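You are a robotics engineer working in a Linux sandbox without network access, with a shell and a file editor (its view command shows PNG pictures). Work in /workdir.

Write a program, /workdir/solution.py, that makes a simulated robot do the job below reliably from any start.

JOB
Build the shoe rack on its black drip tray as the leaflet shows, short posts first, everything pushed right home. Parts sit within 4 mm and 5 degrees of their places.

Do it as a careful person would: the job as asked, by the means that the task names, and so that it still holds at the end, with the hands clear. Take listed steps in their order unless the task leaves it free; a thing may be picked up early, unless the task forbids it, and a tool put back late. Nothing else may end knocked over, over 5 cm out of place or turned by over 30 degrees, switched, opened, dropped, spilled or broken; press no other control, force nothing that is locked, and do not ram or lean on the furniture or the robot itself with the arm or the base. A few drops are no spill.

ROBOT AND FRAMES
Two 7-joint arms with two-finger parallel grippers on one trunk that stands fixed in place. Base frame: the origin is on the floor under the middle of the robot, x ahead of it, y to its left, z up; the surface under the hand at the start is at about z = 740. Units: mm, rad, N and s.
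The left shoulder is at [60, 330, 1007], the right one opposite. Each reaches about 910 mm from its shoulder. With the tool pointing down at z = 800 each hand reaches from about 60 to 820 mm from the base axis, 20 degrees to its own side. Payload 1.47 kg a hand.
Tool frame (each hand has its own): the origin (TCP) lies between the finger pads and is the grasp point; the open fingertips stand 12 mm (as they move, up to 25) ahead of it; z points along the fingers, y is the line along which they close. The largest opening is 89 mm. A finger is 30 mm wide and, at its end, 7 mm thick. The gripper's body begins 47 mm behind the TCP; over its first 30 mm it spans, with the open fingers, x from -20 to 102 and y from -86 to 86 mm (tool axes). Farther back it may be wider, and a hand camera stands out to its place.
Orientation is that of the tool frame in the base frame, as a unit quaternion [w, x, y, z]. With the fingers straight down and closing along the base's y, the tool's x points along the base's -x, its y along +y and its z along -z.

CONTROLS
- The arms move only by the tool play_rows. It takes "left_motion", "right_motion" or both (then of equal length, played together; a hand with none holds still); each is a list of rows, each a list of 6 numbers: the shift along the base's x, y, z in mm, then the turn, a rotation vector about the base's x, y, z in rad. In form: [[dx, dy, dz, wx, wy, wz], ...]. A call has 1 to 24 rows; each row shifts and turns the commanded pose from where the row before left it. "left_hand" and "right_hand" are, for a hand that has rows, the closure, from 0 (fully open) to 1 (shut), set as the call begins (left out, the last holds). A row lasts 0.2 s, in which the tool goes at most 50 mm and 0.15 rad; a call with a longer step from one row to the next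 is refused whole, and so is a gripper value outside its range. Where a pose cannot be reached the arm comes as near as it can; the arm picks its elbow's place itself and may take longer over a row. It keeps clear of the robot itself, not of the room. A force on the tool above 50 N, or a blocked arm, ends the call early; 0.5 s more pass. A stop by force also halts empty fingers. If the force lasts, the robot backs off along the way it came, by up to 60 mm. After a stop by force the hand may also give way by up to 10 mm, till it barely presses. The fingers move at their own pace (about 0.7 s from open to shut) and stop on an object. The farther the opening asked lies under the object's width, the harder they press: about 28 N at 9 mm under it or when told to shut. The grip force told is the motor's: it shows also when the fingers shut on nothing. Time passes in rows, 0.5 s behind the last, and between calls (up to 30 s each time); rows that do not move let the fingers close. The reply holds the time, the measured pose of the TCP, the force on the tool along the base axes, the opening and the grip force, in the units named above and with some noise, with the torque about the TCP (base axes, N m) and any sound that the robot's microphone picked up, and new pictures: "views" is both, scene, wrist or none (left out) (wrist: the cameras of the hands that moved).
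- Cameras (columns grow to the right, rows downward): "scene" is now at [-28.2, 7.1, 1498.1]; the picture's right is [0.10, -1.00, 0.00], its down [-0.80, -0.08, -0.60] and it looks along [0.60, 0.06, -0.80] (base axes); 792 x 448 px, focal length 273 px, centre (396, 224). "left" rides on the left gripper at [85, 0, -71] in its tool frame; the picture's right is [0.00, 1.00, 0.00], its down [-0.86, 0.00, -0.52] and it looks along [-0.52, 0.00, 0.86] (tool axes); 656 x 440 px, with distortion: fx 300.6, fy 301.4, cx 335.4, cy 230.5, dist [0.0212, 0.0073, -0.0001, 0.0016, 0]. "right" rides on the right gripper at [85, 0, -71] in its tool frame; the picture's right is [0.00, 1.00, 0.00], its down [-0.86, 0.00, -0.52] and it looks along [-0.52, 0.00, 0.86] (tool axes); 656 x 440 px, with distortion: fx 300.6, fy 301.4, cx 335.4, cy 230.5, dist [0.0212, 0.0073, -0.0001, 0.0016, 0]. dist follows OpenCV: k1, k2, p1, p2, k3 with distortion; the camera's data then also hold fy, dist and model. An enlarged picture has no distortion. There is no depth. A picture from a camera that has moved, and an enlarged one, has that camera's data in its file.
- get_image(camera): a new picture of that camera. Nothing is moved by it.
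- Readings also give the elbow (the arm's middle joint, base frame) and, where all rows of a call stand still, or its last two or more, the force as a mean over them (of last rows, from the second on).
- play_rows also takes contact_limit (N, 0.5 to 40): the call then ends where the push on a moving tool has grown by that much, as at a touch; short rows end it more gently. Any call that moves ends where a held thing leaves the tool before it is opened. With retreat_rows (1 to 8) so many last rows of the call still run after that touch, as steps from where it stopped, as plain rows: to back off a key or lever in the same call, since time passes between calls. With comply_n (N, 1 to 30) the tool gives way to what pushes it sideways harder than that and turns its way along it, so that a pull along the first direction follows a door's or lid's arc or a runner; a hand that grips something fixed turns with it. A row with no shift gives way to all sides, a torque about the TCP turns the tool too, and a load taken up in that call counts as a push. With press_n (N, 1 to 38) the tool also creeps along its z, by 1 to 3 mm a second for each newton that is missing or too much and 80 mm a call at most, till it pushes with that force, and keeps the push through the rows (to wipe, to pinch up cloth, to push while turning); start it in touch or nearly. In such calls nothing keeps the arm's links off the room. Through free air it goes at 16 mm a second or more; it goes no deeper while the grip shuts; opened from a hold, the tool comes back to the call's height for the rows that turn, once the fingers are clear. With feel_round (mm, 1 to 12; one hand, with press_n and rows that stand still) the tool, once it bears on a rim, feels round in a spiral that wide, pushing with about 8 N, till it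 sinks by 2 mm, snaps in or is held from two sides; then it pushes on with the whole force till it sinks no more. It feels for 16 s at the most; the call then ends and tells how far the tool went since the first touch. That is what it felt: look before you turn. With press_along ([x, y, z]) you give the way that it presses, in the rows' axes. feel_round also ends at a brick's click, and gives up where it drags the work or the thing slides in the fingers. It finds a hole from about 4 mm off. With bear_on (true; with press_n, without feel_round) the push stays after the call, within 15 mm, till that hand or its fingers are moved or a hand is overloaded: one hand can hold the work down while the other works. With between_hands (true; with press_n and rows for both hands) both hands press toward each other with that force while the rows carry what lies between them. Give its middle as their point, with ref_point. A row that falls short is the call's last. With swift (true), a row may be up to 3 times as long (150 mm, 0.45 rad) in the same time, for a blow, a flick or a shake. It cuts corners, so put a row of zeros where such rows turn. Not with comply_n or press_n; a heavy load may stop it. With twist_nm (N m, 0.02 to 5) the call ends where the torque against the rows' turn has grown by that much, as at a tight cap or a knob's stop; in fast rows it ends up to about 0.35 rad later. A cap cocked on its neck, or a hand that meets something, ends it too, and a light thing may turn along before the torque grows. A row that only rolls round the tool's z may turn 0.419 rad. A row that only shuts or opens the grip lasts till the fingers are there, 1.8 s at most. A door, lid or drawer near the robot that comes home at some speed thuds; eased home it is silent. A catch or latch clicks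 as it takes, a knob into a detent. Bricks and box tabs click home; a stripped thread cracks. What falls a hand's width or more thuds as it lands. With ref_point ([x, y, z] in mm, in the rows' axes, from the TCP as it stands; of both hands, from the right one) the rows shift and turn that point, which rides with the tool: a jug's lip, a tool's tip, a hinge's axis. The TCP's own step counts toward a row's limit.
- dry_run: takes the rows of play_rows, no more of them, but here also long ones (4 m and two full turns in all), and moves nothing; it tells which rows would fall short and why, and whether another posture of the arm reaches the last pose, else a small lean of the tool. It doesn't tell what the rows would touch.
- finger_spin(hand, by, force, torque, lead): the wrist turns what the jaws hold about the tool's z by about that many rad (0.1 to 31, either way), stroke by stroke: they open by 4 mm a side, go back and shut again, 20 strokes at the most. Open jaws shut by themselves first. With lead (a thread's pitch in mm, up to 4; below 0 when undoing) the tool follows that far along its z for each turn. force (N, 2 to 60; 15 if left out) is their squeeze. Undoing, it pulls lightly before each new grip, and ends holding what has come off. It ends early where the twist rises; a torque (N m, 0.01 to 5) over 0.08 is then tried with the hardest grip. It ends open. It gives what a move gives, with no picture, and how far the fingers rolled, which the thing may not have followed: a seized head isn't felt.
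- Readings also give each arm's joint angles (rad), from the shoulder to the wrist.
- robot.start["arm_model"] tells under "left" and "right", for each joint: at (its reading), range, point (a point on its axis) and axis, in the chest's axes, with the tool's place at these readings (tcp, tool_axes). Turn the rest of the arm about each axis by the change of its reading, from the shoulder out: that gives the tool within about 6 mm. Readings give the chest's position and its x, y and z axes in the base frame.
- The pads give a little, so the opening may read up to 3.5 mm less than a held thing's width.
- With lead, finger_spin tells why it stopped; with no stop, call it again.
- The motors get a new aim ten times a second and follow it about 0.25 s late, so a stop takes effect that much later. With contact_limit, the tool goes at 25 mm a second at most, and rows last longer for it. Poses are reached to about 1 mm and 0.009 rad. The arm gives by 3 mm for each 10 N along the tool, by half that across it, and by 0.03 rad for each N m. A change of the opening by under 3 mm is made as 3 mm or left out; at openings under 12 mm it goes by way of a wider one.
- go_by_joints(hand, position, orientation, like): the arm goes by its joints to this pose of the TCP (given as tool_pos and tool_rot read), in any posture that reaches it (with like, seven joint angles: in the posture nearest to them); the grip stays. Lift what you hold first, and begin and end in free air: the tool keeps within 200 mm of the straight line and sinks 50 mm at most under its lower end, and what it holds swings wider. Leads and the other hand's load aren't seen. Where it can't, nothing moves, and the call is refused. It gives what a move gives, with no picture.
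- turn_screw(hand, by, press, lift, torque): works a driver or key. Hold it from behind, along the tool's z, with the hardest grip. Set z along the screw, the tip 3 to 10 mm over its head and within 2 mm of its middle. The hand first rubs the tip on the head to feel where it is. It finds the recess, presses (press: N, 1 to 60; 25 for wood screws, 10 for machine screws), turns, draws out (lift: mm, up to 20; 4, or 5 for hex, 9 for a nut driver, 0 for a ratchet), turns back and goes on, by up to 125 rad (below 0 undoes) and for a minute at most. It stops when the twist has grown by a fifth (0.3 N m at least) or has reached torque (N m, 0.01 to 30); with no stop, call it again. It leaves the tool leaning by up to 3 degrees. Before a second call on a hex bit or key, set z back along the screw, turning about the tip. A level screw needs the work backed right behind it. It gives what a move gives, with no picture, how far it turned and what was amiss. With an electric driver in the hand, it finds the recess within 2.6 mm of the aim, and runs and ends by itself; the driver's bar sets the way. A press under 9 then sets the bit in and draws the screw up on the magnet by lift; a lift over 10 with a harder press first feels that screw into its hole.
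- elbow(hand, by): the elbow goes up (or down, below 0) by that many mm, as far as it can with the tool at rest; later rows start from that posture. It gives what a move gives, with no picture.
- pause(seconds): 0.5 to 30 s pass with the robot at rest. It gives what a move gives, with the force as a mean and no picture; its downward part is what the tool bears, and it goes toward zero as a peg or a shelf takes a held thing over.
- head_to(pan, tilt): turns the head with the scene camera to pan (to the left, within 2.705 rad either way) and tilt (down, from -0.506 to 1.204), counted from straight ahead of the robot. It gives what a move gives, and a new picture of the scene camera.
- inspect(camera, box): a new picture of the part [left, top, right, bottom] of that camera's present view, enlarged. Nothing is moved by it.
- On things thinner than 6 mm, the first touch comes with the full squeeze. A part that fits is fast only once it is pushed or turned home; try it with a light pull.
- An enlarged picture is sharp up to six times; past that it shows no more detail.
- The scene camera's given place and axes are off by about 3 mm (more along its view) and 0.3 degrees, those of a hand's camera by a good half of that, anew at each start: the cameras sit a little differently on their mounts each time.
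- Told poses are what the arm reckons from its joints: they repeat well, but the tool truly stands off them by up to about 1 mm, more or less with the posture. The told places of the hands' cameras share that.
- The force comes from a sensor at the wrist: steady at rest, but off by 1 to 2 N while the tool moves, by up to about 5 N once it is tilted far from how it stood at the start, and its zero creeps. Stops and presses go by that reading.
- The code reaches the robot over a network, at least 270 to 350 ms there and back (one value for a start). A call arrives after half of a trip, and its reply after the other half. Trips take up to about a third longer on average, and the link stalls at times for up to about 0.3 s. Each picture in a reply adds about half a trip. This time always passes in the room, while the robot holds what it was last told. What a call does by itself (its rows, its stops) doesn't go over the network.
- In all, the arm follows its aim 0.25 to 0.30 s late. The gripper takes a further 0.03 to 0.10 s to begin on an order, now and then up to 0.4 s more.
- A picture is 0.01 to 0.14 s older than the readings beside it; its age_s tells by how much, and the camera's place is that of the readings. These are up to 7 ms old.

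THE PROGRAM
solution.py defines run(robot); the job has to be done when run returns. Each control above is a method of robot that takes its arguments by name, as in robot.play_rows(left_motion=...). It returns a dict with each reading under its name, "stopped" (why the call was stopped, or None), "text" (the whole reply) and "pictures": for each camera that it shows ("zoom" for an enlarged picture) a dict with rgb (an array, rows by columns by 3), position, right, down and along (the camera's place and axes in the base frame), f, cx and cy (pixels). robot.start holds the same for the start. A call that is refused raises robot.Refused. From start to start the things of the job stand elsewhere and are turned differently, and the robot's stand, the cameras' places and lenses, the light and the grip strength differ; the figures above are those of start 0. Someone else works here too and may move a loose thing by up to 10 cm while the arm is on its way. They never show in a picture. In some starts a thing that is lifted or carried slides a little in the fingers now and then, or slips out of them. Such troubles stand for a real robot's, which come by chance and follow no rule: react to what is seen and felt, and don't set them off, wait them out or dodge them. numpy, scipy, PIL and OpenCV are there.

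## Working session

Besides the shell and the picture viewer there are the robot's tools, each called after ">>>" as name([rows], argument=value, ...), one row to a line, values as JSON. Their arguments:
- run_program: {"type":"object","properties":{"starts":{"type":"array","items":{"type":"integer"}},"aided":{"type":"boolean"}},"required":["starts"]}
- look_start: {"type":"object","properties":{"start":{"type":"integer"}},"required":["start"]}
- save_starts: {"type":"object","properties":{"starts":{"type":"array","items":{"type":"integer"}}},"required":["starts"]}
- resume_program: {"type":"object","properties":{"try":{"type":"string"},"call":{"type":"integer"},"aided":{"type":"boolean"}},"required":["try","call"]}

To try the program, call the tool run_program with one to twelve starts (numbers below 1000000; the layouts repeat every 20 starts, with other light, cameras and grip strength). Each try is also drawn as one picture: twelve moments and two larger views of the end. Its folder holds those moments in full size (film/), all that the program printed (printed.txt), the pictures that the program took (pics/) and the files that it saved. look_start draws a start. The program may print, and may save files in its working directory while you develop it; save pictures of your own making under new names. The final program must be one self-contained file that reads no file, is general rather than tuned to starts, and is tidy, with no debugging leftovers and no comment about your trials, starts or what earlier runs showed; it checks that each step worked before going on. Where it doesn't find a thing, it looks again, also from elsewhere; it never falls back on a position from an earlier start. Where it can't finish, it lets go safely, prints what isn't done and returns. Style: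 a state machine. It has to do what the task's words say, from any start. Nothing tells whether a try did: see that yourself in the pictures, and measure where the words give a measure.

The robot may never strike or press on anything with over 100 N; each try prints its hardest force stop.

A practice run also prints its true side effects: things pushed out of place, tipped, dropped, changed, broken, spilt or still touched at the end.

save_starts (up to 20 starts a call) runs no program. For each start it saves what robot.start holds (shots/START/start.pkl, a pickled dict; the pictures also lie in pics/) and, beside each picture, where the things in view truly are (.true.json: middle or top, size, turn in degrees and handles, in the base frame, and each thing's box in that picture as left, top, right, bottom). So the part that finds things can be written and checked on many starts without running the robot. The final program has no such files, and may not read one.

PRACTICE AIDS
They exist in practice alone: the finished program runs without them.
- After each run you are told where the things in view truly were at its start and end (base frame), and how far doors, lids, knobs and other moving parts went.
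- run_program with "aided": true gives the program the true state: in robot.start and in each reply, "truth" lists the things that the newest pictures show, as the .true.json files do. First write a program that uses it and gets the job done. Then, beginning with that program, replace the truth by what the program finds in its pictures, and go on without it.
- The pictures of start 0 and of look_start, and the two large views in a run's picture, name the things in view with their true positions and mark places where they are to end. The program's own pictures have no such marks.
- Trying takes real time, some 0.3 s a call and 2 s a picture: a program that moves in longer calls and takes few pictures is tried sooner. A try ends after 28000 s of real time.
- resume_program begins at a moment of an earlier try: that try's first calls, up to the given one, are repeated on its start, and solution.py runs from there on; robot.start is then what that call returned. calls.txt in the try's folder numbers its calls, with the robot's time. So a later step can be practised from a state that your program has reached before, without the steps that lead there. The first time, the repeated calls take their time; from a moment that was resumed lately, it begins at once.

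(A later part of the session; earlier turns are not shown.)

```bash
cd /workdir && cat src/c_vision* src/d_hand*
```

```text
# ---------------------------------------------------------------------------------- vision

class Picture:
    def __init__(self, data):
        self.rgb = data["rgb"].astype(np.float32)
        self.eye = np.array(data["position"], float)
        self.axes = np.array([data["right"], data["down"], data["along"]], float)
        self.focal = np.array([data["f"], data.get("fy", data["f"])])
        self.centre = np.array([data["cx"], data["cy"]])
        self.distortion = np.zeros(5) if data.get("dist") is None else data["dist"]

    def pixels(self, points):
        local = (points - self.eye) @ self.axes.T
        depth = np.maximum(local[..., 2], 1)
        x, y = np.clip(local[..., 0] / depth, -2, 2), np.clip(local[..., 1] / depth, -2, 2)
        k1, k2, p1, p2, k3 = self.distortion
        r2 = x * x + y * y
        gain = 1 + r2 * (k1 + r2 * (k2 + r2 * k3))
        bent = np.stack([x * gain + 2 * p1 * x * y + p2 * (r2 + 2 * x * x),
                         y * gain + 2 * p2 * x * y + p1 * (r2 + 2 * y * y)], -1)
        return (self.centre - 0.5 + self.focal * bent).astype(np.float32)

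    def sample(self, image, points):
        """What an image of this picture's size shows at a grid of points; NaN outside it."""
        return cv2.remap(image, self.pixels(points), None, cv2.INTER_LINEAR, borderValue=np.nan)

    def find(self, mark, search, step=0.2):
        """Where the mark lies in its level plane, by a vote of its edges; None if nowhere."""
        line = np.arange(-search - 24, search + 24 + step / 2, step)
        grid = mark.point + np.stack(np.meshgrid(line, line, 0), -1)[:, :, 0]
        flat = self.sample(self.rgb[..., mark.pattern.channels].max(-1), grid)
        slope_y, slope_x = np.nan_to_num(np.gradient(
            np.log(cv2.GaussianBlur(flat, (0, 0), 0.3 / step) + 20), step))
        sight = (mark.point - self.eye) / (mark.point[2] - self.eye[2])
        points, brighter = (yawed(vectors, mark.yaw) for vectors in mark.pattern[:2])
        points = (points - np.outer(points[:, 2], sight)) / step + len(line) // 2
        shown = brighter @ sight < mark.pattern.hiding_slant
        half = round(search / step)
        votes = np.zeros((2 * half + 1, 2 * half + 1), np.float32)
        for point, (x, y, _) in zip(points[shown], brighter[shown]):
            slope = sum(share * cv2.getRectSubPix(image, votes.shape, point[:2])
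                        for share, image in ((x, slope_x), (y, slope_y)))
            votes += slope / (np.abs(slope) + 0.15) / shown.sum()
        if votes.max() < 0.5:
            return None
        _, blobs = cv2.connectedComponents((votes > 0.8 * votes.max()).astype(np.uint8))
        weights = (votes - 0.8 * votes.max()) * (blobs == blobs.flat[votes.argmax()])
        row, column = (np.indices(votes.shape) * weights).sum((1, 2)) / weights.sum()
        return mark.point + step * np.array([column - half, row - half, 0])


class Survey:
    """Maps of the table from several pictures: a place is filled if no picture sees through it."""

    CELL = 2.0
    GRID = np.stack(np.meshgrid(np.arange(160, 1000, CELL), np.arange(-750, 900, CELL), 0,
                                indexing="ij"), -1)[:, :, 0].astype(np.float32)
    FINGER_ROW = 270

    def __init__(self, pictures):
        self.views = [(picture, self.channels(picture)) for picture in pictures]
        bare = cv2.medianBlur((self.hull("grey", TABLE + 4) < 0.3).astype(np.uint8), 5)
        self.free = self.CELL * cv2.distanceTransform(bare, cv2.DIST_L2, 3)
        inner = (self.free > 15).astype(np.uint8)
        if not inner.any():
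            raise Trouble("the table is not to be seen")
        self.table = cv2.fillConvexPoly(inner, cv2.convexHull(cv2.findNonZero(inner)), 1) > 0
        self.left_edge = self.GRID[self.table][:, 1].max() + 15

    def channels(self, picture):
        """How far each pixel is from the table's yellow, and how black, blue or wooden."""
        rgb = cv2.GaussianBlur(picture.rgb, (0, 0), 0.7)
        rgb[self.FINGER_ROW:] = np.nan
        red, green, blue = np.moveaxis(rgb, -1, 0)
        total = red + green + blue + 30
        yellow = ((red + green) / 2 - blue) / total
        table = yellow > 0.8 * np.nanpercentile(yellow, 93)
        grey = np.clip(1 - yellow / max(np.median(yellow[table]), 0.15), 0, 1)
        dark = np.clip(2 - 2 * red / np.median(red[table]), 0, 1)
        blueness = np.clip(5 * (blue - red) / total, 0, 1)
        channels = {"grey": grey, "blue": blueness, "black": grey * dark * (1 - blueness**2),
                    "wood": np.clip(1.5 - 4 * np.abs(grey - 0.45), 0, 1) * (1 - dark)}
        return {name: image.astype(np.float32) for name, image in channels.items()}

    def layers(self, channel, z):
        return np.array([picture.sample(channels[channel], self.GRID + z * UP)
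                         for picture, channels in self.views])

    def hull(self, channel, z):
        return np.nan_to_num(np.fmin.reduce(self.layers(channel, z)), nan=1.0)

    def mean(self, channel, z):
        layers = self.layers(channel, z)
        return np.nansum(layers, 0) / np.maximum(np.isfinite(layers).sum(0, np.float32), 1)

    def narrow(self, plan, width):
        """Keeps what is narrower than this on a map."""
        disc = cv2.getStructuringElement(cv2.MORPH_ELLIPSE, (round(width / self.CELL) | 1,) * 2)
        return cv2.morphologyEx(plan, cv2.MORPH_TOPHAT, disc)

    def room(self, points):
        """How far the bare table reaches round all of these points."""
        cells = np.round((points[:, :2] - self.GRID[0, 0, :2]) / self.CELL).astype(int)
        return self.free[tuple(np.clip(cells, 0, np.array(self.free.shape) - 1).T)].min()

    def match(self, kind, z, plan, yaws, least):
        """Yields things of this kind whose outline stands out on the map, the clearest first."""
        span = max(abs(x) + length + width + radius
                   for x, _, length, width, radius, _ in kind.shape) + 14
        line = np.arange(-(span // self.CELL), span // self.CELL + 1) * self.CELL
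        patch = np.stack(np.meshgrid(line, line, indexing="ij"), -1)
        best, best_yaw = np.zeros_like(plan), np.zeros_like(plan)
        for yaw in yaws:
            gap = beside(patch, kind((0, 0, 0), yaw).solids()).min(-1)
            inside, around = (gap < -0.5) * 1.0, ((gap > 2) & (gap < 12)) * 1.0
            kernel = inside / inside.sum() - around / around.sum()
            score = cv2.filter2D(plan, -1, kernel, borderType=cv2.BORDER_REPLICATE)
            best_yaw[score > best] = yaw
            best = np.maximum(best, score)
        while best.max() > least:
            cell = np.unravel_index(best.argmax(), best.shape)
            thing = kind(self.GRID[cell] + z * UP, best_yaw[cell])
            best[beside(self.GRID, thing.solids()).min(-1) < 18] = 0
            yield thing

    def tray(self):
        plan = self.mean("black", TABLE + 10)
        return next(self.match(Tray, TABLE, plan, np.arange(-90, 90, 2), 0.4), None)

    def holder(self):
        plan = self.narrow(self.mean("wood", TABLE + 28), 80)
        return next(self.match(Holder, TABLE, plan, np.arange(-90, 90, 2), 0.3), None)

    def bystanders(self, tray):
        """The things on the table that are only in the way."""
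        black = self.hull("black", TABLE + 4) * self.table
        pale = np.where(self.table, self.hull("grey", TABLE + 4) * (black < 0.5), 0.8)
        cards = self.match(Leaflet, TABLE, pale, np.arange(-30, 31, 2), 0.3)
        cards = (card for card in cards if card.middle[0] > tray.middle[0])
        spools = self.match(Spool, TABLE, self.narrow(black, 90), [0], 0.4)
        return [*itertools.islice(cards, 1), *filter(tray.apart_from, spools)]

    def rails(self):
        blue = self.mean("blue", TABLE + 22) > 0.3
        plan = self.narrow(self.hull("grey", TABLE + 22), 60) * blue * self.table
        return self.match(Rail, TABLE + 22, plan, np.arange(0, 360, 3), 0.48)

    def tubes(self):
        blue = cv2.dilate(self.hull("blue", TABLE + 22), np.ones((7, 7))) > 0.3
        grey = np.ma.median(np.ma.masked_invalid(self.layers("grey", TABLE + 20)), 0).filled(1)
        plan = self.narrow(grey, 60) * ~blue * self.table
        return self.match(Tube, TABLE + 20, plan, np.arange(-90, 90, 1.5), 0.38)


# ---------------------------------------------------------------------------------- hands

@functools.cache
def gripper_balls(opening):
    """The gripper with its camera, in the tool frame."""
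    pad, tip = opening / 2, 24.5 - 12.5 * (max(opening - 20, 0) / 69) ** 2
    link = np.linspace((pad + 11, tip - 45), (min(pad + 44, 78), -50), 6)
    finger = np.array([*box_balls((-15, pad + 1, tip - 15), (15, pad + 7, tip - 1), 8),
                       *box_balls((-15, pad + 1, tip - 50), (15, pad + 13, tip - 15), 12),
                       *((x, y, z, 10) for x in (-8, 8) for y, z in (*link, (link[-1, 0], -66)))])
    return np.array([*finger, *finger * [1, -1, 1, 1],
                     *box_balls((-23, -52, -77), (23, 52, -48), 13),
                     *box_balls((-53, -20, -110), (-30, 20, -73), 13),
                     *box_balls((70, -16, -97), (108, 16, -58), 13),
                     *((0, y, z, 38) for y in (-20, 20) for z in (-95, -125)),
                     *((0, 0, z, 50) for z in (-160, -200, -240))])


class Linkage:
    """An arm's joints at some angles. The arm follows a row with the least turn of them."""

    def __init__(self, start, name, angles):
        model = start["arm_model"][name]
        self.angles, self.axes = np.array(model["at"]), np.array(model["axis"])
        self.points = np.vstack([model["point"], model["tcp"]]) + start["chest position"]
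        self.limits = np.array(model["range"]).T
        self.turn(angles - self.angles)

    @property
    def elbow(self):
        return self.points[3]

    def turn(self, turns):
        self.angles = self.angles + turns
        self.points, self.axes = self.points.copy(), self.axes.copy()
        for joint, angle in enumerate(turns):
            turn, pivot = cv2.Rodrigues(angle * self.axes[joint])[0], self.points[joint]
            self.points[joint:] = pivot + (self.points[joint:] - pivot) @ turn.T
            self.axes[joint:] = self.axes[joint:] @ turn.T

    def jacobian(self):
        return np.hstack([np.cross(self.axes, self.points[7] - self.points[:7]), self.axes]).T

    def swivelled(self, way):
        """Yields the arm with its elbow ever higher (way 1) or lower (-1) and the tool at rest."""
        arm = copy.copy(self)
        for _ in range(12):
            idle = np.linalg.svd(arm.jacobian())[2][-1]
            climb = idle[:2] @ np.cross(arm.axes[:2], arm.elbow - arm.points[1])[:, 2]
            if abs(climb) < 6 + 4 * way:
                return
            arm.turn(0.16 * way * np.sign(climb) * idle)
            yield copy.copy(arm)

    def unease(self, rows, wall, solids):
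        """How near the rows bring the arm to its limits, to lined-up joints and to the room."""
        arm, angles, forearm = copy.copy(self), [], []
        for row in rows:
            arm.turn(np.linalg.pinv(arm.jacobian()) @ row)
            angles.append(arm.angles)
            axis = arm.axes[4] * np.sign(arm.axes[4] @ (arm.elbow - arm.points[4]))
            forearm += [(*(arm.points[4] + step * axis), 50) for step in (85, 170, 255, 340)]
        least, most, forearm = np.min(angles, 0), np.max(angles, 0), np.array(forearm)
        play = np.delete(np.minimum(least - self.limits[0], self.limits[1] - most), 3)
        excess = [*(1 - play / 0.4), 1 - least[1] / 0.6, 0.6 - least[5],
                  (forearm[:, 1].max() + 45 - wall) / 20, 2 - clearance(forearm, solids) / 20]
        return (np.maximum(excess, 0) ** 2).sum()


class Hand:
    """One arm with its gripper and wrist camera."""

    STRETCH, FOLD = 649, 185            # how far the wrist can be from the shoulder
    TWIST = (-170, 115)                 # of the left hand from straight out; the right mirrors it
    REST = [-1.85, 1.0, 2.25, 1.9, -0.8, 1.9, 0.3]
    MARGIN = 18

    def __init__(self, robot, name, bystanders):
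        self.robot, self.name, self.bystanders = robot, name, bystanders
        self.side = 1 if name == "left" else -1
        self.reading = dict(robot.start)
        self.shoulder = np.add(robot.start["chest position"], (60, 330 * self.side, 0))
        self.home = np.array([400, 480 * self.side, 1120, 0, 10, 0], float)
        self.wall = 690                 # y that no part of the arm is to pass
        self.missed = []                # places that the wrist failed to reach
        self.at_home = False
        self.load = None                # balls of the held part in the tool frame
        self.camera = Picture(robot.start["pictures"][name])
        self.mount = (self.camera.eye - self.pose[:3]) @ attitude(self.pose)
        self.view_axes = self.camera.axes @ attitude(self.pose)
        self.mount_error = None         # shift and rotation vector in the tool frame

    @property
    def pose(self):
        w, x, y, z = self.reading[f"{self.name}_tool_rot"]
        matrix = Rotation.from_quat([x, y, z, w]).as_matrix()
        return self.unwound(pose_of(self.reading[f"{self.name}_tool_pos"], matrix))

    @property
    def opening(self):
        return self.reading[f"{self.name}_finger_gap"]

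    # What the arm can reach, and the room that it takes.

    def azimuth(self, poses):
        offset = poses[..., :2] - self.shoulder[:2]
        return np.degrees(np.arctan2(offset[..., 1], offset[..., 0]))

    def twist(self, poses):
        middle = np.mean(self.TWIST)
        return middle + wrap(self.side * (poses[..., 3] - self.azimuth(poses)) - middle)

    def unwound(self, pose):
        """The same pose, with the heading that lies within the wrist's range."""
        return np.array([*pose[:3], self.azimuth(pose) + self.side * self.twist(pose), *pose[4:]])

    def wrist(self, poses):
        along = attitude(poses)[:, :, 2]
        flange = poses[:, :3] - 247 * along
        back = self.shoulder - flange
        return flange + 76 * unit(back - along * (back * along).sum(1, keepdims=True))

    def spare(self, poses):
        """How much farther out and how much farther in the wrist could go."""
        offset = self.wrist(poses) - self.shoulder
        from_base = np.hypot(np.hypot(offset[:, 0], offset[:, 1]), np.maximum(offset[:, 2], 0))
        return self.STRETCH - np.linalg.norm(offset, axis=1), from_base - self.FOLD

    def strain(self, poses):
        """How awkward each pose is for the arm; infinite if out of reach."""
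        (outward, inward), twist, wrist = self.spare(poses), self.twist(poses), self.wrist(poses)
        ahead = wrist[:, 0] - self.shoulder[0] - 70
        strain = sum(np.maximum(60 - room, 0) / 30 for room in (outward, inward + 10, ahead))
        strain += ((twist - np.mean(self.TWIST) / 2) / 120) ** 2
        strain += sum(3 * (np.linalg.norm(wrist - place, axis=1) < 50) for place in self.missed)
        rooms = (outward - 12, inward, ahead, twist - self.TWIST[0], self.TWIST[1] - twist)
        return np.where(np.min(rooms, 0) > 0, strain, np.inf)

    def tool_balls(self):
        balls = gripper_balls(round(self.opening))
        return balls if self.load is None else np.vstack([balls, self.load])

    def body(self, poses, balls):
        """The tool's balls at each pose, with the wrist and the lowest that the forearm can lie."""
        wrist = self.wrist(poses)
        back = unit(self.shoulder - wrist)
        arm = [np.c_[wrist + step * back, np.full(len(poses), 68)] for step in (0, 60, 120, 180)]
        return np.hstack([carried(balls, poses), np.stack(arm, 1)])

    def overhang(self, body):
        """How far a body reaches past the wall at each of its poses."""
        return (body[..., 1] + body[..., 3]).max(-1) - self.wall

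    # Moving.

    def call(self, control, **arguments):
        try:
            reply = getattr(self.robot, control)(**arguments)
        except self.robot.Refused as refusal:
            raise Trouble(f"{control} was refused: {refusal}") from refusal
        self.reading.update(reply)
        return reply

    def play(self, rows, **options):
        """Plays rows; returns whether they ended early at a touch that was allowed for."""
        self.at_home = False
        for first in range(0, len(rows), 24):
            motion = {f"{self.name}_motion": np.array(rows[first:first + 24], float).tolist()}
            stopped = self.call("play_rows", **motion, **options)["stopped"]
            if self.load is not None and self.opening < 10:
                self.load = None
                raise Trouble("the part slipped out of the fingers")
            if stopped and not options.keys() & {"contact_limit", "press_n"}:
                raise Trouble(f"the {self.name} arm was stopped: {stopped}")
            if stopped:
                return True
        return False

    def rows_through(self, path, pace=1.0):
        """Rows that lead through the poses, starting and ending gently."""
        path = np.vstack([self.pose, path])
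        path[:, 3] = np.unwrap(path[:, 3], period=360)
        steps = np.abs(np.diff(path, axis=0)) / pace
        lengths = np.maximum(np.linalg.norm(steps[:, :3], axis=1) / 34, steps[:, 3:].sum(1) / 5.8)
        marks = np.r_[0, np.cumsum(lengths)]
        share = np.linspace(0, 1, int(marks[-1]) + 2)
        eased = (share - 0.4 * np.sin(2 * np.pi * share) / (2 * np.pi)) * marks[-1]
        poses = np.array([np.interp(eased, marks, column) for column in path.T]).T
        turns = attitude(poses[1:]) @ attitude(poses[:-1]).transpose(0, 2, 1)
        return np.hstack([np.diff(poses[:, :3], axis=0), Rotation.from_matrix(turns).as_rotvec()])

    def glide(self, path):
        self.play(self.rows_through(path))

    def steer(self, path, onward, solids):
        """Glides along the path, in legs if need be, with the elbow set for it and the way on."""
        rows = self.rows_through([*path, *onward])
        arm = Linkage(self.robot.start, self.name, self.reading[f"{self.name}_joint angles"])
        options = [(arm.unease(rows, self.wall, solids), 0.0)]
        for way in (1, -1) if options[0][0] > 0.25 else ():
            options += [(other.unease(rows, self.wall, solids) + 0.04 * step,
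                         other.elbow[2] - arm.elbow[2])
                        for step, other in enumerate(arm.swivelled(way), 2)]
        unease, by = min(options)
        if unease > 0.8 and len(rows) > 12 and len(path) > 4:
            self.steer(path[:len(path) // 2], [], solids)
            self.steer(path[len(path) // 2:], onward, solids)
        else:
            if abs(by) > 3:
                self.call("elbow", hand=self.name, by=float(by))
            self.glide(path)

    def route(self, goal, solids, pull):
        """Poses that lead round the shoulder, drawn in by so much half way, and over everything."""
        start = self.pose
        path = np.linspace(start, goal, 16)
        angle = np.radians(np.linspace(*self.azimuth(path[[0, -1]]), len(path)))
        outward = np.c_[np.cos(angle), np.sin(angle)]
        radius = np.linspace(*np.hypot(*(path[[0, -1], :2] - self.shoulder[:2]).T), len(path))
        radius -= pull * np.sin(np.linspace(0, np.pi, len(path)))
        dodge = np.zeros((len(path), 2))
        for _ in range(3):
            path[:, :2] = self.shoulder[:2] + radius[:, None] * outward - dodge
            bodies = self.body(path, self.tool_balls())
            level = max(path[:, 2] + [lift_needed(body, solids, self.MARGIN) for body in bodies])
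            path[:, 2] = np.maximum(np.linspace(start[2], goal[2], len(path)), level)
            far, near = self.spare(path[1:-1])
            radius[1:-1] += np.maximum(-near, 0) - np.maximum(12 - far, 0)
            dodge[1:-1, 1] += np.maximum(self.overhang(bodies[1:-1]), 0)
        return path

    def travel(self, goal, solids):
        """Goes to the goal or to just above it, rather in front of a bystander than over it."""
        goal = self.unwound(goal)
        for pull in (0, 40, 80, 130, 200):
            path = self.route(goal, solids, pull)
            body = self.body(path[3:-3], self.tool_balls())
            if all(clearance(body, thing.solids()) > self.MARGIN + 8 for thing in self.bystanders):
                break
        if path[0, 2] > self.pose[2] + 3:
            self.glide(path[:1])
        self.steer(path[1:], [goal], solids)
        if np.linalg.norm(self.pose[:3] - path[-1, :3]) > 15:
            self.missed.extend(self.wrist(path[-1:]))
            raise Trouble(f"the {self.name} arm fell short of its goal")

    def line_up(self, goal, solids):
        """Comes to rest exactly above the goal."""
        self.travel(goal, solids)
        above = at_height(goal, self.pose[2])
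        self.glide([above])
        if np.linalg.norm(self.pose[:2] - goal[:2]) > 2:
            self.missed.extend(self.wrist(above[None]))
            raise Trouble(f"the {self.name} arm does not get above its goal")

    def ease(self, goal, limit=2.5):
        """Goes slowly to the pose or till it touches; returns whether it touched."""
        return self.play(self.rows_through([goal], pace=0.3), contact_limit=limit)

    def lower(self, z, limit=2.5):
        return self.ease(at_height(self.pose, z), limit)

    def step_over(self, goal):
        """Takes the held part's weight off its seat, shifts it to the goal and lowers it there."""
        start = self.pose + 3 * RISE
        self.glide([start])
        self.glide([at_height(goal, start[2])])
        self.lower(goal[2] - 1)

    def press(self, force, circle=None, **options):
        """Pushes straight down, at will going round a small circle and back to its middle."""
        path = [] if circle is None else [yawed((circle, 0, 0), yaw) for yaw in range(0, 405, 45)]
        steps = np.diff([(0, 0, 0), *path, *[(0, 0, 0)] * 3], axis=0)
        self.play(np.hstack([steps, 0 * steps]), press_n=force, press_along=[0, 0, -1], **options)

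    def open_to(self, opening):
        self.play([[0] * 6], **{f"{self.name}_hand": 1 - opening / FULL_OPENING})

    def rise(self, solids):
        """Goes straight up till the hand is clear, and opens it wide if it is empty."""
        balls = self.tool_balls()
        if self.load is None:
            balls = np.vstack([balls, gripper_balls(FULL_OPENING)])
        lift = lift_needed(self.body(self.pose[None], balls), solids, self.MARGIN)
        if lift > 1:
            self.glide([self.pose + lift * RISE])
        if self.load is None and self.opening < FULL_OPENING - 5:
            self.open_to(FULL_OPENING)

    def go_home(self, solids=None):
        """Parks the arm in its usual posture, by way of rows when the solids are known."""
        if self.at_home:
            return
        if solids is not None:
            self.rise(solids)
            self.travel(self.home, solids)
        x, y, z, w = Rotation.from_matrix(attitude(self.home)).as_quat().tolist()
        self.call("go_by_joints", hand=self.name, position=self.home[:3].tolist(),
                  orientation=[w, x, y, z], like=self.REST)
        self.at_home = True

    # Looking.

    def free_sights(self):
        """Directions in the tool frame in which the camera sees past the fingers and load."""
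        grid = itertools.product(np.linspace(-0.72, 0.72, 25), np.linspace(-0.48, 0.48, 17), [1])
        sights = unit(np.array(list(grid)) @ self.view_axes)
        balls = self.tool_balls() - (*self.mount, 0)
        balls = balls[balls[:, :3] @ self.view_axes[2] > 35]
        apart = np.linalg.norm(sights[:, None] - unit(balls[:, :3]), axis=2)
        hidden = (balls[:, 3] + 3) / np.linalg.norm(balls[:, :3], axis=1)
        return sights[(apart > hidden + 0.12).all(1)]

    def viewpoint(self, point, work, solids, slant, leeway):
        """A pose with a free, steep view of the point; without leeway at the work's angles."""
        sights, distances = self.free_sights(), np.arange(135, 440, 25)
        choices = [work[3:]]
        if leeway:
            choices += itertools.product(work[3] + np.arange(-135, 181, 45), (15, 30), [0])
        options = []
        for angles in choices:
            turn = attitude([0, 0, 0, *angles])
            rays = -sights @ turn.T
            costs = (4 * np.linalg.norm(rays[:, :2] / np.maximum(rays[:, 2:], 0.1) - slant, axis=1)
                     + 2 * np.linalg.norm(sights - self.view_axes[2], axis=1)
                     + np.abs(angles - work[3:]) @ [1 / 120, 1 / 50, 1 / 50])
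            for index in np.argsort(costs)[:60]:
                options += [(costs[index] + distance / 150, *rays[index],
                             *(point + distance * rays[index] - turn @ self.mount), *angles)
                            for distance in distances]
        costs, rays, poses = np.split(np.array(options), [1, 4], axis=1)
        costs = costs[:, 0] + self.strain(poses) / 3
        for index in np.argsort(costs)[:np.isfinite(costs).sum()]:
            ray = np.c_[point + np.outer(np.arange(30, 200, 10), rays[index]), np.zeros(17)]
            if clearance(ray, solids) > 9:
                body = self.body(poses[[index]], self.tool_balls())
                if self.overhang(body) < 0 and clearance(body, solids) > self.MARGIN + 3:
                    return poses[index]
        raise Unseen(f"the {self.name} camera has no free view of {np.round(point)}")

    def corrected(self, data):
        picture = Picture(data)
        if self.mount_error is not None:
            turn = attitude(self.pose)
            picture.eye += turn @ self.mount_error[:3]
            picture.axes = Rotation.from_rotvec(turn @ self.mount_error[3:]).apply(picture.axes)
        return picture

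    def picture(self):
        return self.corrected(self.call("get_image", camera=self.name)["pictures"][self.name])

    def close_up(self, point, work, solids, slant=(0, 0), span=50, leeway=True):
        """Moves the camera over the point and takes an enlarged picture of its surroundings."""
        self.travel(self.viewpoint(point, work, solids, slant, leeway), solids)
        local = self.view_axes @ ((point - self.pose[:3]) @ attitude(self.pose) - self.mount)
        size = np.array(self.camera.rgb.shape[1::-1])
        half = size * np.clip(self.camera.focal[0] * span / local[2] / size[1], 0.09, 0.5)
        centre = self.camera.centre + self.camera.focal * local[:2] / local[2]
        centre = np.clip(centre, half, size - half)
        box = np.r_[centre - half, centre + half].round().astype(int).tolist()
        return self.corrected(self.call("inspect", camera=self.name, box=box)["pictures"]["zoom"])

    def sight(self, mark, work, solids, slant=(0, 0), leeway=True):
        """Finds the mark, from a second side if need be; returns the camera's place and its own."""
        for aside, search in (((0, 0), 14), ((-0.1, -0.1 * self.side), 22)):
            picture = self.close_up(mark.point, work, solids, np.add(slant, aside), search + 32,
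                                    leeway)
            point = picture.find(mark, search)
            if point is not None:
                return picture.eye, point
        raise Unseen(f"nothing is to be seen where expected at {np.round(mark.point)}")

    def locate(self, mark, work, solids, slants):
        """Where the mark is, and how high, by views from these slants."""
        sights = [self.sight(mark, work, solids, yawed((slant, 0, 0), mark.yaw)[:2])
                  for slant in slants]
        return crossing([(eye, unit(seen - eye)) for eye, seen in sights], mark.point[2])

    def calibrate(self, mark, solids):
        """Finds how the camera really sits on the hand, from views of one mark from many sides."""
        views = []
        for twist, tilt, slant in ((0, 30, 0), (70, 25, 0), (70, 8, 0.3), (0, 8, -0.3),
                                   (-70, 30, -0.3), (-70, 8, 0), (-140, 8, 0)):
            work = np.array([*mark.point, self.azimuth(mark.point) + self.side * twist, tilt, 0])
            eye, point = self.sight(mark, work, solids, yawed((slant, 0, 0), work[3])[:2], False)
            views.append((attitude(self.pose), eye, point))
            mark = mark._replace(point=point)

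        def misfit(guess):
            error, target = guess[:6], mark.point + guess[6:]
            misses = []
            for turn, eye, point in views:
                ray = unit(Rotation.from_rotvec(turn @ error[3:]).apply(point - eye))
                misses.append(np.cross(target - eye - turn @ error[:3], ray) / 0.15)
            return np.r_[np.ravel(misses), error / np.repeat([1.2, 0.002], 3), guess[8] / 0.7]

        fit = least_squares(misfit, np.zeros(9), x_scale="jac")
        if np.abs(fit.fun).max() > 10:
            raise Trouble(f"the {self.name} camera's views of the tray disagree")
        self.mount_error = fit.x[:6]
```

```bash
cd /workdir && cat src/e_job*
```

```text
# ---------------------------------------------------------------------------------- the job

class State(enum.Enum):
    SURVEY = "survey"
    CALIBRATE = "calibrate"
    COUNT_POSTS = "count_posts"
    PLAN = "plan"
    FETCH = "fetch"
    AIM = "aim"
    SEAT = "seat"
    CHECK = "check"
    STRAIGHTEN = "straighten"
    NUDGE = "nudge"
    PUT_BACK = "put_back"
    SET_ASIDE = "set_aside"
    FINISH = "finish"
    DONE = "done"


@dataclass
class Move:
    """One part's way from where it is to a slot or, with no slot, to a handier place."""

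    cost: float
    hand: Hand
    hold: Hold
    part: Part
    take: Spin
    goal: Part
    put: Spin
    slot: Slot = None
    entry: Part = None      # where the seats really stand
    pinch: float = 0.0      # how much too close together they stand


class Builder:
    MOST_TROUBLES = 14
    MOST_NUDGES = 3
    TABLE_TOP = (500, 0, 0, 900, 1500, 0, TABLE)
    # Where each hand stops for the survey: x, y toward its own side, and two tilts.
    STATIONS = {"left": ((400, 480, 5, 44), (490, 290, 44, 5), (420, 80, 5, 44)),
                "right": ((420, 400, 5, 44), (490, 150, 44, 5))}

    def __init__(self, robot):
        self.todo = list(all_slots())
        self.built, self.loose, self.bystanders = [], [], []
        self.hands = [Hand(robot, name, self.bystanders) for name in ("left", "right")]
        self.tray = self.holder = self.map = self.move = None
        self.troubles = self.nudges = 0
        self.upright = False
        self.failures = Counter()

    def run(self):
        state = State.SURVEY
        while state is not State.DONE:
            try:
                state = getattr(self, state.value)()
            except Trouble as trouble:
                print(f"{state.value}: {trouble}")
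                state = self.recover(state)

    def recover(self, failed):
        """The state to go on with after trouble."""
        self.troubles += 1
        move = self.move
        if move is not None:
            self.failures[move.hand, type(move.part), move.hold] += 1
            if move.hand.load is not None:
                return State.SET_ASIDE if failed is State.PUT_BACK else State.PUT_BACK
        return State.DONE if failed is State.FINISH else self.fresh_start()

    def fresh_start(self):
        return State.SURVEY if self.troubles < self.MOST_TROUBLES else State.FINISH

    def kit(self, ahead=0):
        """The things of the job as they stand now, or once so many more slots are filled."""
        placed = [slot.part(self.tray) for slot in self.built + self.todo[:ahead]]
        return [self.tray, self.holder, *self.loose, *placed]

    def solids(self, things=None):
        """All that stands in the way."""
        things = (things or self.kit()) + self.bystanders
        return np.vstack([self.TABLE_TOP, *(thing.solids() for thing in things)])

    def clear_hands(self):
        for hand in sorted(self.hands, key=lambda hand: hand.pose[2]):
            hand.go_home(None if self.tray is None else self.solids())

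    def take_up(self, move):
        """Makes this the present move, with the other hand out of the way."""
        if move is None:
            raise Trouble("neither hand reaches the top of the rack")
        if self.move is None or self.move.hand is not move.hand:
            self.clear_hands()
        self.move = move

    # Finding things.

    def survey(self):
        """Maps the table with both wrist cameras, each time from slightly other places."""
        self.move = None
        self.clear_hands()
        shift = 25 * np.array([np.sin(2.4 * self.troubles), np.sin(1.3 * self.troubles)])
        pictures = []
        for hand in self.hands:
            for x, y, *tilts in self.STATIONS[hand.name]:
                for tilt in tilts:
                    hand.glide([[x + shift[0], hand.side * y + shift[1], hand.home[2], 0, tilt, 0]])
                    pictures.append(hand.picture())
            hand.glide([hand.home])
        self.map = Survey(pictures)
        self.hands[0].wall = self.map.left_edge + 60
        tray, holder = self.map.tray(), self.map.holder()
        if tray is None or holder is None:
            raise Trouble("the tray or the post holder is not to be seen")
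        if self.tray is not None and abs(wrap(tray.yaw - self.tray.yaw)) > 90:
            tray.yaw += 180
        if self.tray is None or tray.distance(self.tray) > 9:
            self.tray = tray
        self.holder = holder
        self.bystanders[:] = self.map.bystanders(tray)
        wanted, self.loose = Counter(slot.kind for slot in self.todo), []
        for kind, parts in ((Rail, self.map.rails()), (Tube, self.map.tubes())):
            self.loose += itertools.islice(filter(tray.apart_from, parts), wanted[kind])
        if any(issubclass(slot.kind, Post) for slot in self.todo):
            self.loose += holder.posts(LongPost)
        return State.CALIBRATE

    def calibrate(self):
        for hand in self.hands:
            if hand.mount_error is None:
                self.clear_hands()
                socket = min(self.tray.marks(), key=lambda mark: np.linalg.norm(
                    mark.point[:2] - (520, 150 * hand.side)))
                hand.calibrate(socket, self.solids())
        return State.COUNT_POSTS

    def count_posts(self):
        """Looks which holes of the holder have a long post, a short one or none."""
        if any(issubclass(slot.kind, Post) for slot in self.todo):
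            self.clear_hands()
            hand, solids, found = self.hands[0], self.solids(), []
            for posts in zip(self.holder.posts(LongPost), self.holder.posts(ShortPost)):
                top = posts[0].marks()[0].point
                picture = hand.close_up(top, np.r_[top, 0, 20, 0], solids, span=55)
                for post in posts:
                    mark = post.marks()[0]
                    point = picture.find(mark, 14)
                    if point is not None:
                        post.follow([mark.point], [point])
                        found.append(post)
                        break
            self.loose = [part for part in self.loose if not isinstance(part, Post)] + found
        return State.PLAN

    def look(self, marks, work):
        """Where close looks show the marks; of four, one may stay unseen."""
        solids, seen = self.solids(), []
        for mark in marks:
            try:
                seen.append(self.move.hand.sight(mark, work, solids)[1])
            except Unseen:
                if len(marks) < 4 or any(point is None for point in seen):
                    raise
                seen.append(None)
        return seen

    @staticmethod
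    def pin_down(thing, marks, seen, tolerance):
        """Corrects a thing's place by where the marks that go with it are seen."""
        pairs = [(mark.point, point) for mark, point in zip(marks, seen) if point is not None]
        if thing.follow(*zip(*pairs)) > tolerance:
            raise Trouble(f"what is seen does not fit the {thing.name}")

    # Planning.

    def grips(self, site, ahead=0):
        """For each hand and hold that suits a part at this site: its cost and the best spin."""
        others = [thing for thing in self.kit(ahead) if thing is not site]
        highest = max(thing.solids()[:, 6].max() for thing in others)
        ceiling = highest + Hand.MARGIN + site.half_height - site.middle[2]
        solids = self.solids(others)
        solids = solids[beside(site.middle, solids) < 450]
        balls = gripper_balls(site.opening)
        best = {}
        for hold in site.holds:
            poses = np.array([site.stance(hold, spin) for spin in site.spins])
            taste = ((hold.tilt - 25) / 35) ** 2 + abs(hold.offset) / 60 + np.abs(poses[:, 5]) / 50
            for hand in self.hands:
                costs = taste + np.maximum(hand.strain(poses),
                                           hand.strain(poses + max(ceiling, 40) * RISE))
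                costs += 2 * self.failures[hand, type(site), hold]
                for index in np.argsort(costs):
                    least = best.get((hand, hold), (np.inf,))[0]
                    if costs[index] >= least:
                        break
                    body = hand.body(poses[[index]], balls)
                    gap = min(clearance(body, solids), -hand.overhang(body)[0])
                    cost = costs[index] + max(9 - gap, 0) / 3
                    if gap > 1.5 and cost < least:
                        best[hand, hold] = cost, site.spins[index]
        return best

    @staticmethod
    def best_move(part, takes, goal, puts):
        moves = (Move(takes[key][0] + puts[key][0], *key, part, takes[key][1], goal, puts[key][1])
                 for key in takes if key in puts)
        return min(moves, key=lambda move: move.cost, default=None)

    def plan(self):
        """Chooses the part for the next slot, leaving suitable ones for the later slots."""
        if not self.todo:
            return State.STRAIGHTEN
        self.move = None
        kind = self.todo[0].kind
        parts = [part for part in self.loose if type(part) is kind]
        if not parts:
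            raise Trouble(f"no {kind.name} is to be seen")
        moves = []
        for ahead, slot in enumerate(self.todo):
            if slot.kind is kind and len(moves) < len(parts):
                goal = slot.part(self.tray)
                puts = self.grips(goal, ahead)
                moves.append([self.best_move(part, self.grips(part, ahead), goal, puts)
                              for part in parts])
        costs = np.array([[move.cost if move else 20.0 for move in row] for row in moves])
        costs[0] *= 1.5
        self.move = moves[0][linear_sum_assignment(costs)[1][0]]
        if self.move is None:
            self.move = self.detour(parts, self.todo[0].part(self.tray))
        else:
            self.move.slot = self.todo[0]
        return State.FETCH

    def detour(self, parts, goal):
        """A move to a free spot on the table from which a part can go on to the goal."""
        kind, solids, options = type(goal), self.solids()[1:], []
        takes, puts = [self.grips(part) for part in parts], self.grips(goal)
        spots = [kind((x, y, TABLE + kind.half_height), yaw) for x in range(300, 800, 40)
                 for y in range(-500, 700, 40) for yaw in range(0, 360, 30)]
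        spots.sort(key=lambda spot: np.linalg.norm(spot.middle[:2] - (450, 200)))
        for spot in spots:
            outline = spot.at(np.array(kind.balls)[:, :3])
            if self.map.room(outline) < 40 or beside(outline, solids).min() < 40:
                continue
            grips = self.grips(spot)
            onward = self.best_move(spot, grips, goal, puts)
            if onward is not None:
                moves = (self.best_move(*source, spot, grips) for source in zip(parts, takes))
                options += [(move.cost + onward.cost, move) for move in moves if move]
            if len(options) > 60:
                break
        if not options:
            raise Trouble(f"neither hand can bring a {kind.name} to its place")
        return min(options, key=lambda option: option[0])[1]

    # Handling.

    def grasp(self):
        """Closes the fingers on the part; returns the pose in which they do."""
        hand, part = self.move.hand, self.move.part
        pose = part.stance(self.move.hold, self.move.take)
        hand.open_to(part.opening)
        hand.line_up(pose, self.solids())
        if hand.lower(pose[2], 6) and hand.pose[2] > pose[2] + 3:
            raise Trouble(f"the fingers met something above the {part.name}")
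        hand.open_to(0)
        if abs(hand.opening - part.width) > 3:
            hand.open_to(part.opening)
            raise Trouble(f"the fingers did not close on the {part.name}")
        return pose

    def fetch(self):
        move, part = self.move, self.move.part
        self.clear_hands()
        seen = self.look(part.marks(), part.stance(move.hold, move.take))
        self.pin_down(part, part.marks(), seen, 2.5)
        move.hand.load = part.load(self.grasp())
        self.loose.remove(part)
        move.hand.rise(self.solids())
        return State.AIM

    def aim(self):
        """Measures the seats with the part in hand."""
        move, slot = self.move, self.move.slot
        move.entry = move.goal
        if slot is not None:
            marks = slot.marks(self.tray)
            seen = self.look(marks, move.goal.stance(move.hold, move.put))
            if not (slot.sways and self.tray.measured):
                self.pin_down(self.tray, marks, seen, 7 if slot.sways else 4)
                self.tray.measured = True
            move.goal = slot.part(self.tray)
            move.entry, move.pinch = slot.entry(self.tray, seen)
        return State.SEAT

    def set_down(self, place, spin):
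        """Lowers the held part, and works it in if it sticks; returns whether it is in."""
        hand, pose = self.move.hand, place.stance(self.move.hold, spin)
        hand.line_up(pose, self.solids())
        hand.lower(pose[2] - 1)
        for search in ({"circle": 0}, {"circle": 1.5}, {"circle": 3}, {"feel_round": 4}):
            if hand.pose[2] < pose[2] + place.proud:
                return True
            hand.press(8, **search)
        return hand.pose[2] < pose[2] + place.proud

    def lay_in(self, tube, spin):
        """Dips one end of the tube into the rail that leans in more, and pushes that rail out
        till the other end can come down too; returns whether it is in."""
        hand, pose = self.move.hand, tube.stance(self.move.hold, spin)
        side = 1 if yawed(self.move.goal.middle - tube.middle, -tube.yaw)[0] > 0 else -1
        shift = max(self.move.pinch / 2 + 2.5, 1)
        dipped = tube.swung(pose, -side * (shift + 1), 15.5, side * 3.6)
        hand.line_up(dipped, self.solids())
        hand.lower(dipped[2])
        for push in side * (shift + np.array([0, 3, 6])):
            pushed = tube.swung(pose, push, 15.5, side * 3.6)
            hand.glide([at_height(hand.pose, pushed[2]), pushed])
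            hand.ease(tube.swung(pose, push, -1, 0))
            if hand.pose[2] < pose[2] + tube.proud:
                return True
        return False

    def let_go(self):
        self.move.hand.load = None
        self.move.hand.open_to(self.move.part.opening)

    def seat(self):
        """Puts the part in, draws it and whatever carries it square, and pushes it home."""
        move, hand = self.move, self.move.hand
        insert = self.lay_in if move.slot and move.slot.kind is Tube else self.set_down
        if not insert(move.entry, move.put):
            raise Trouble(f"the {move.part.name} does not go into its seat")
        pose = move.goal.stance(move.hold, move.put)
        askew = np.abs(wrap(hand.pose - pose) * [1, 1, 0, 2, 0, 0]).max() > 1.3
        if askew and not isinstance(move.part, Post):
            hand.step_over(pose)
        hand.press(move.part.push)
        self.let_go()
        if move.slot is None:
            self.loose.append(move.goal)
            return State.PLAN
        self.built.append(self.todo.pop(0))
        return State.CHECK

    def check(self):
        """Looks whether the part is there and right home. One that stands proud is taken again."""
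        move, part, solids = self.move, self.move.goal, self.solids()
        move.hand.rise(solids)
        work, offsets = part.stance(move.hold, move.put), []
        for mark in part.marks():
            with contextlib.suppress(Unseen):
                offsets.append(move.hand.locate(mark, work, solids, part.slants) - mark.point)
        if offsets and np.max(offsets, 0)[2] < 3.5:
            print(f"{move.slot.label}: in place")
            return State.PLAN
        self.todo.insert(0, self.built.pop())
        if not offsets:
            raise Trouble(f"the {move.slot.label} is not to be seen in its place")
        print(f"{move.slot.label}: not right home")
        move.part, move.take = type(part)(part.middle + np.mean(offsets, 0), part.yaw), move.put
        self.loose.append(move.part)
        self.troubles += 1
        return State.FETCH if self.troubles < self.MOST_TROUBLES else State.FINISH

    def straighten(self):
        """Looks whether the top rails stand over their places, and draws back one that leans."""
        rails = [slot.part(self.tray) for slot in self.built if slot.kind is Rail and slot.sways]
        for rail in rails:
            moves = [self.find_sleeve(Sleeve(rail.at((x, 0, 0)), rail.yaw)) for x in (-98, 98)]
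            if np.linalg.norm(sum(move.part.middle - move.goal.middle for move in moves) / 2) > 3.2:
                self.nudges += 1
                if self.nudges > self.MOST_NUDGES:
                    return State.FINISH
                self.take_up(max(moves, key=lambda move: move.part.distance(move.goal)))
                return State.NUDGE
        self.upright = True
        return State.FINISH

    def find_sleeve(self, goal):
        """The move that would bring a sleeve from where it is seen to its place."""
        grips = self.grips(goal)
        self.take_up(self.best_move(copy.deepcopy(goal), grips, goal, grips))
        seen = self.look(goal.marks(), goal.stance(self.move.hold, self.move.put))
        self.pin_down(self.move.part, goal.marks(), seen, 1)
        return self.move

    def nudge(self):
        move = self.move
        self.grasp()
        move.hand.glide([move.goal.stance(move.hold, move.put)])
        self.let_go()
        move.hand.rise(self.solids())
        return State.STRAIGHTEN

    def put_back(self):
        self.set_down(self.move.part, self.move.take)
        self.let_go()
        self.loose.append(self.move.part)
        return self.fresh_start()

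    def set_aside(self):
        """Lowers a part that cannot be put back onto whatever is under it."""
        try:
            self.move.hand.lower(TABLE, 3)
        finally:
            self.let_go()
        return self.fresh_start()

    def finish(self):
        undone = [slot.label for slot in self.todo] + ["top tier upright"] * (not self.upright)
        print("Not done: " + ", ".join(undone) if undone else "The rack is built.")
        self.clear_hands()
        return State.DONE


def run(robot):
    Builder(robot).run()
```

```bash
cd /workdir && cat src/z_dev.py hooks.py build.sh sl.sh resume.py
```

```text
# ======================================================================= dev logging
import pickle, traceback, time
LOG = open("log.txt", "w")
def log(*a):
    print(*a, file=LOG, flush=True)
TRUTH = {}
CLOCK = [0.0]
def r1(v): return np.round(np.array(v, float), 1).tolist()
_call = Hand.call
def call(self, control, **a):
    r = _call(self, control, **a)
    CLOCK[0] = r.get("clock", CLOCK[0])
    for t in r.get("truth", None) or []:
        TRUTH[t["name"]] = t
    TRUTH["_last"] = r.get("truth", None) or []
    NCALL[0] += 1
    NPIC[0] += len(r.get("pictures") or {})
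    TRACE.append(dict(n=NCALL[0], control=control, hand=self.name, clock=CLOCK[0], pose=self.pose, gap=self.opening, load=self.load is not None, state=STATE[0], truth=r.get("truth"),
                      joints=self.reading[self.name + "_joint angles"], elbow=self.reading[self.name + "_elbow"], force=r.get(self.name + "_force"), grip=r.get(self.name + "_gripper_force")))
    odd = [l for l in r.get("text", "").split("\n") if l and not l.startswith(("left_", "right_", "clock", "chest", "head", "stopped in")) and "joints allow" not in l]
    if odd and control not in ("inspect", "get_image"): log(f"    #{NCALL[0]} TEXT", *[l[:200] for l in odd], self.reading[self.name + "_joint angles"])
    if control == "elbow": log(f"    #{NCALL[0]} elbow {a['by']:.0f}: {TRACE[-2]['elbow']} -> {TRACE[-1]['elbow']} moved {r1(TRACE[-1]['pose'] - TRACE[-2]['pose'])} {CLOCK[0] - TRACE[-2]['clock']:.1f}s")
    if r.get("stopped") or {"contact_limit", "press_n"} & a.keys():
        opts = {k: v for k, v in a.items() if "motion" not in k and k != "press_along"}
        log(f"    #{NCALL[0]} {control} {opts} -> z {self.pose[2]:.1f} xy {r1(self.pose[:2])} F {r.get(self.name+'_force')} T {r.get(self.name+'_torque')} gap {self.opening} stop={r.get('stopped')}", f"rows {len(a.get(self.name + '_motion', []))}")
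    return r
NCALL = [0]; NPIC = [0]; TRACE = []; STATE = ['']
Hand.call = call
_sight = Hand.sight
def sight(self, mark, work, solids, *a, **k):
    eye, point = _sight(self, mark, work, solids, *a, **k)
    d = eye - point
    log(f"    #{NCALL[0]} sight {r1(point)} off {r1((point - mark.point)[:2])} slant {np.round(d[:2] / d[2], 2).tolist()} h {d[2]:.0f} score {SCORE[0]:.2f} tilt {self.pose[4]:.0f} pic {NPIC[0]}")
    return eye, point
Hand.sight = sight
SCORE = [0]
_find = Picture.find
def find(self, mark, search, **k):
    p = _find(self, mark, search, **k)
    SCORE[0] = self.score
    if p is None: log(f"    #{NCALL[0]} not found {r1(mark.point)} score {self.score:.2f}")
    return p
Picture.find = find
def near_truth(thing):
    c = [t for t in TRUTH.get("_last", []) if thing.name.split()[-1] in t["name"]]
    if not c: return None
    t = min(c, key=lambda t: np.linalg.norm(np.array(t["centre"]) - thing.middle))
    return t["name"], r1(np.array(t["centre"]) - thing.middle), t.get("yaw"), {k: v for k, v in t.items() if k in ("tilt", "lean")}
import io, zlib, base64
ROBOT = [None]
SNAPS = {}
def freeze(o, memo):
    if o is ROBOT[0]: return ("robot",)
    if id(o) in memo: return ("ref", memo[id(o)])
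    if isinstance(o, type): return ("cls", o.__name__)
    if o is RING or o is CAP or o is TUBE_END: return ("cls", "RING" if o is RING else "CAP" if o is CAP else "TUBE_END")
    if isinstance(o, tuple) and hasattr(o, "_fields"): return ("nt", type(o).__name__, [freeze(x, memo) for x in o])
    if isinstance(o, (list, tuple)): return (type(o).__name__, [freeze(x, memo) for x in o])
    if isinstance(o, dict): return (type(o).__name__ if type(o) is Counter else "dict", [(freeze(k, memo), freeze(v, memo)) for k, v in o.items() if k not in ("pictures", "truth", "arm_model")])
    if type(o).__module__ == Thing.__module__ and hasattr(o, "__dict__") and not isinstance(o, enum.Enum):
        memo[id(o)] = n = len(memo)
        d = {k: v for k, v in vars(o).items() if k not in ("views", "fit")}
        if isinstance(o, Picture): d["rgb"] = o.rgb[:, :, :0]
        if isinstance(o, Survey): d["free"] = np.minimum(o.free, 60).astype(np.uint8) // 4 * 4
        return ("obj", n, type(o).__name__, {k: freeze(v, memo) for k, v in d.items()})
    return ("raw", o)
def thaw(f, memo):
    k = f[0]
    if k == "robot": return ROBOT[0]
    if k == "ref": return memo[f[1]]
    if k == "cls": return globals()[f[1]]
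    if k == "nt": return globals()[f[1]](*[thaw(x, memo) for x in f[2]])
    if k in ("list", "tuple"): return {"list": list, "tuple": tuple}[k](thaw(x, memo) for x in f[1])
    if k in ("dict", "Counter"): return {"dict": dict, "Counter": Counter}[k]({thaw(a, memo): thaw(b, memo) for a, b in f[1]})
    if k == "obj":
        memo[f[1]] = o = object.__new__(globals()[f[2]])
        for a, b in f[3].items(): setattr(o, a, thaw(b, memo))
        return o
    return f[1]
def snapshot(B, name):
    SNAPS[NCALL[0], name] = base64.b64encode(zlib.compress(pickle.dumps(freeze(B, {})))).decode()
    if name in ("plan", "survey", "finish", "straighten"): dump()
def dump():
    pickle.dump(TRACE, open("trace.pkl", "wb")); pickle.dump(SNAPS, open("snaps.pkl", "wb"))
def wrap_state(name):
    f = getattr(Builder, name)
    def g(self):
        log(f"[{CLOCK[0]:.0f}s #{NCALL[0]}] {name}")
        STATE[0] = name
        snapshot(self, name)
        try:
            s = f(self)
        except Trouble as e:
            log("  TROUBLE", e)
            raise
        m = self.move
        if name == "survey":
            log("  tray", r1(self.tray.middle), self.tray.yaw, "holder", r1(self.holder.middle), self.holder.yaw, "edge", self.map.left_edge)
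            for p in self.loose + self.bystanders:
                if not isinstance(p, Post): log("  ", p.name, r1(p.middle), p.yaw, round(float(p.score), 2))
        if name == "calibrate":
            for h in self.hands:
                if hasattr(h, "fit"): log("  cal", h.name, np.round(h.fit.x * [1, 1, 1, 1e3, 1e3, 1e3, 1, 1, 1], 2).tolist(), "max", np.abs(h.fit.fun).max().round(1))
        if name == "count_posts":
            log("  posts", [(p.name, r1(p.middle[:2])) for p in self.loose if isinstance(p, Post)])
        if name == "plan" and m is not None and s is State.FETCH:
            log("  move", m.slot and m.slot.label, m.hand.name, m.hold, r1(m.part.middle), round(m.part.yaw), m.take, "->", r1(m.goal.middle), m.put, round(m.cost, 1))
        if name == "fetch":
            log("  part was", r1(m.part.middle), round(m.part.yaw, 1), "gap", m.hand.opening)
        if name == "aim":
            log("  tray", r1(self.tray.middle), round(self.tray.yaw, 2), "goal", r1(m.goal.middle))
        if name == "check":
            log("  truth", near_truth(m.goal))
        return s
    setattr(Builder, name, g)
for _s in State:
    if _s is not State.DONE: wrap_state(_s.value)
_loc = Hand.locate
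def locate(self, mark, *a):
    p = _loc(self, mark, *a); log("  >>    check", np.round(p - mark.point, 1)); return p
Hand.locate = locate
def wrap_insert(name):
    f = getattr(Builder, name)
    def g(self, place, spin):
        pose = place.stance(self.move.hold, spin)
        log(" ", name, "at", r1(pose), "shift", r1(yawed(place.middle - self.move.goal.middle, -self.tray.yaw)[:2]), "yaw", round(wrap(place.yaw - self.move.goal.yaw), 1), "pinch", round(self.move.pinch, 1))
        ok = f(self, place, spin)
        log("  height", round(self.move.hand.pose[2] - pose[2], 1), "pose off", r1(wrap(self.move.hand.pose - pose)))
        return ok
    setattr(Builder, name, g)
wrap_insert("set_down"); wrap_insert("lay_in")
_print = print
def print(*a, **k):
    if k.get("file") is None:
        log("  >>", *a)
        if "in place" in str(a[0]) or "check" in str(a[0])[:9] and len(a) > 1: return
    _print(*a, **k)
RESUME = None
def run(robot):
    ROBOT[0] = robot
    try:
        if RESUME is None:
            Builder(robot).run()
        else:
            NCALL[0], name, blob = RESUME
            B = thaw(pickle.loads(zlib.decompress(base64.b64decode(blob))), {})
            for h in B.hands: h.bystanders = B.bystanders
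            for h in B.hands: h.reading.update({k: v for k, v in robot.start.items() if k != "pictures"})
            B.run(State(name))
    except Exception:
        log(traceback.format_exc()); _print(traceback.format_exc()[-900:])
    dump()
    _print("clock", CLOCK[0], "calls", NCALL[0])
# dev only: the sources with the attributes that the logging and the offline tests read
def source(names):
    s=''.join(open(f'src/{n}.py').read() for n in names)
    for a,b in (("        if votes.max() < 0.5:\n","        self.score = votes.max()\n        if votes.max() < 0.5:\n"),
                ("            best[beside(self.GRID","            thing.score = best.max()\n            best[beside(self.GRID"),
                ("        if np.abs(fit.fun).max()","        self.fit = fit\n        if np.abs(fit.fun).max()"),
                ("    def run(self):\n        state = State.SURVEY\n","    def run(self, state=State.SURVEY):\n")):
        s=s.replace(a,b)
    return s
ALL=('a_geometry','b_parts','c_vision','d_hand','e_job')
if __name__=='__main__':
    import sys; open('solution.py','w').write(source(ALL+tuple(sys.argv[1:])))
#!/bin/bash
if [ -n "$1" ]; then python3 hooks.py "$@"; else cat src/{a_geometry,b_parts,c_vision,d_hand,e_job}.py > solution.py; fi
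python3 -c "import solution"; wc -l solution.py
#!/bin/bash
# compact log
grep -v -E "^   (side rail|shelf tube)|  cal |not found.*890|^  posts|>> .*in place|\] (plan|calibrate|count_posts|seat|check|aim|fetch)|>> (aim|fetch|check|seat):" "$1" | sed -E "s/stop=stopped in row [0-9]+ \((left|right) hand\): //; s/the force on the tool changed by as much as was asked;?/TOUCH/; s/play_rows //; s/stop=None//; s/'contact_limit'/cl/; s/'press_n'/p/; s/'feel_round'/feel/; s/Hold\(flip=/H(/; s/Spin\(turn=/S(/g; s/(tilt|offset|roll)=//g; s/it sank and bears again, or is held from two.*/SANK/; s/ T \[[^]]*\]//; s/, /,/g" | cut -c1-170
# usage: resume.py RUN CALL STATE  -> appends the snapshot to solution.py (build with z_dev first)
import sys,pickle
S=pickle.load(open(f'runs/{sys.argv[1]}/snaps.pkl','rb'))
k=(int(sys.argv[2]),sys.argv[3])
open('solution.py','a').write(f"\nRESUME = {(k[0],k[1],S[k])!r}\n")
```

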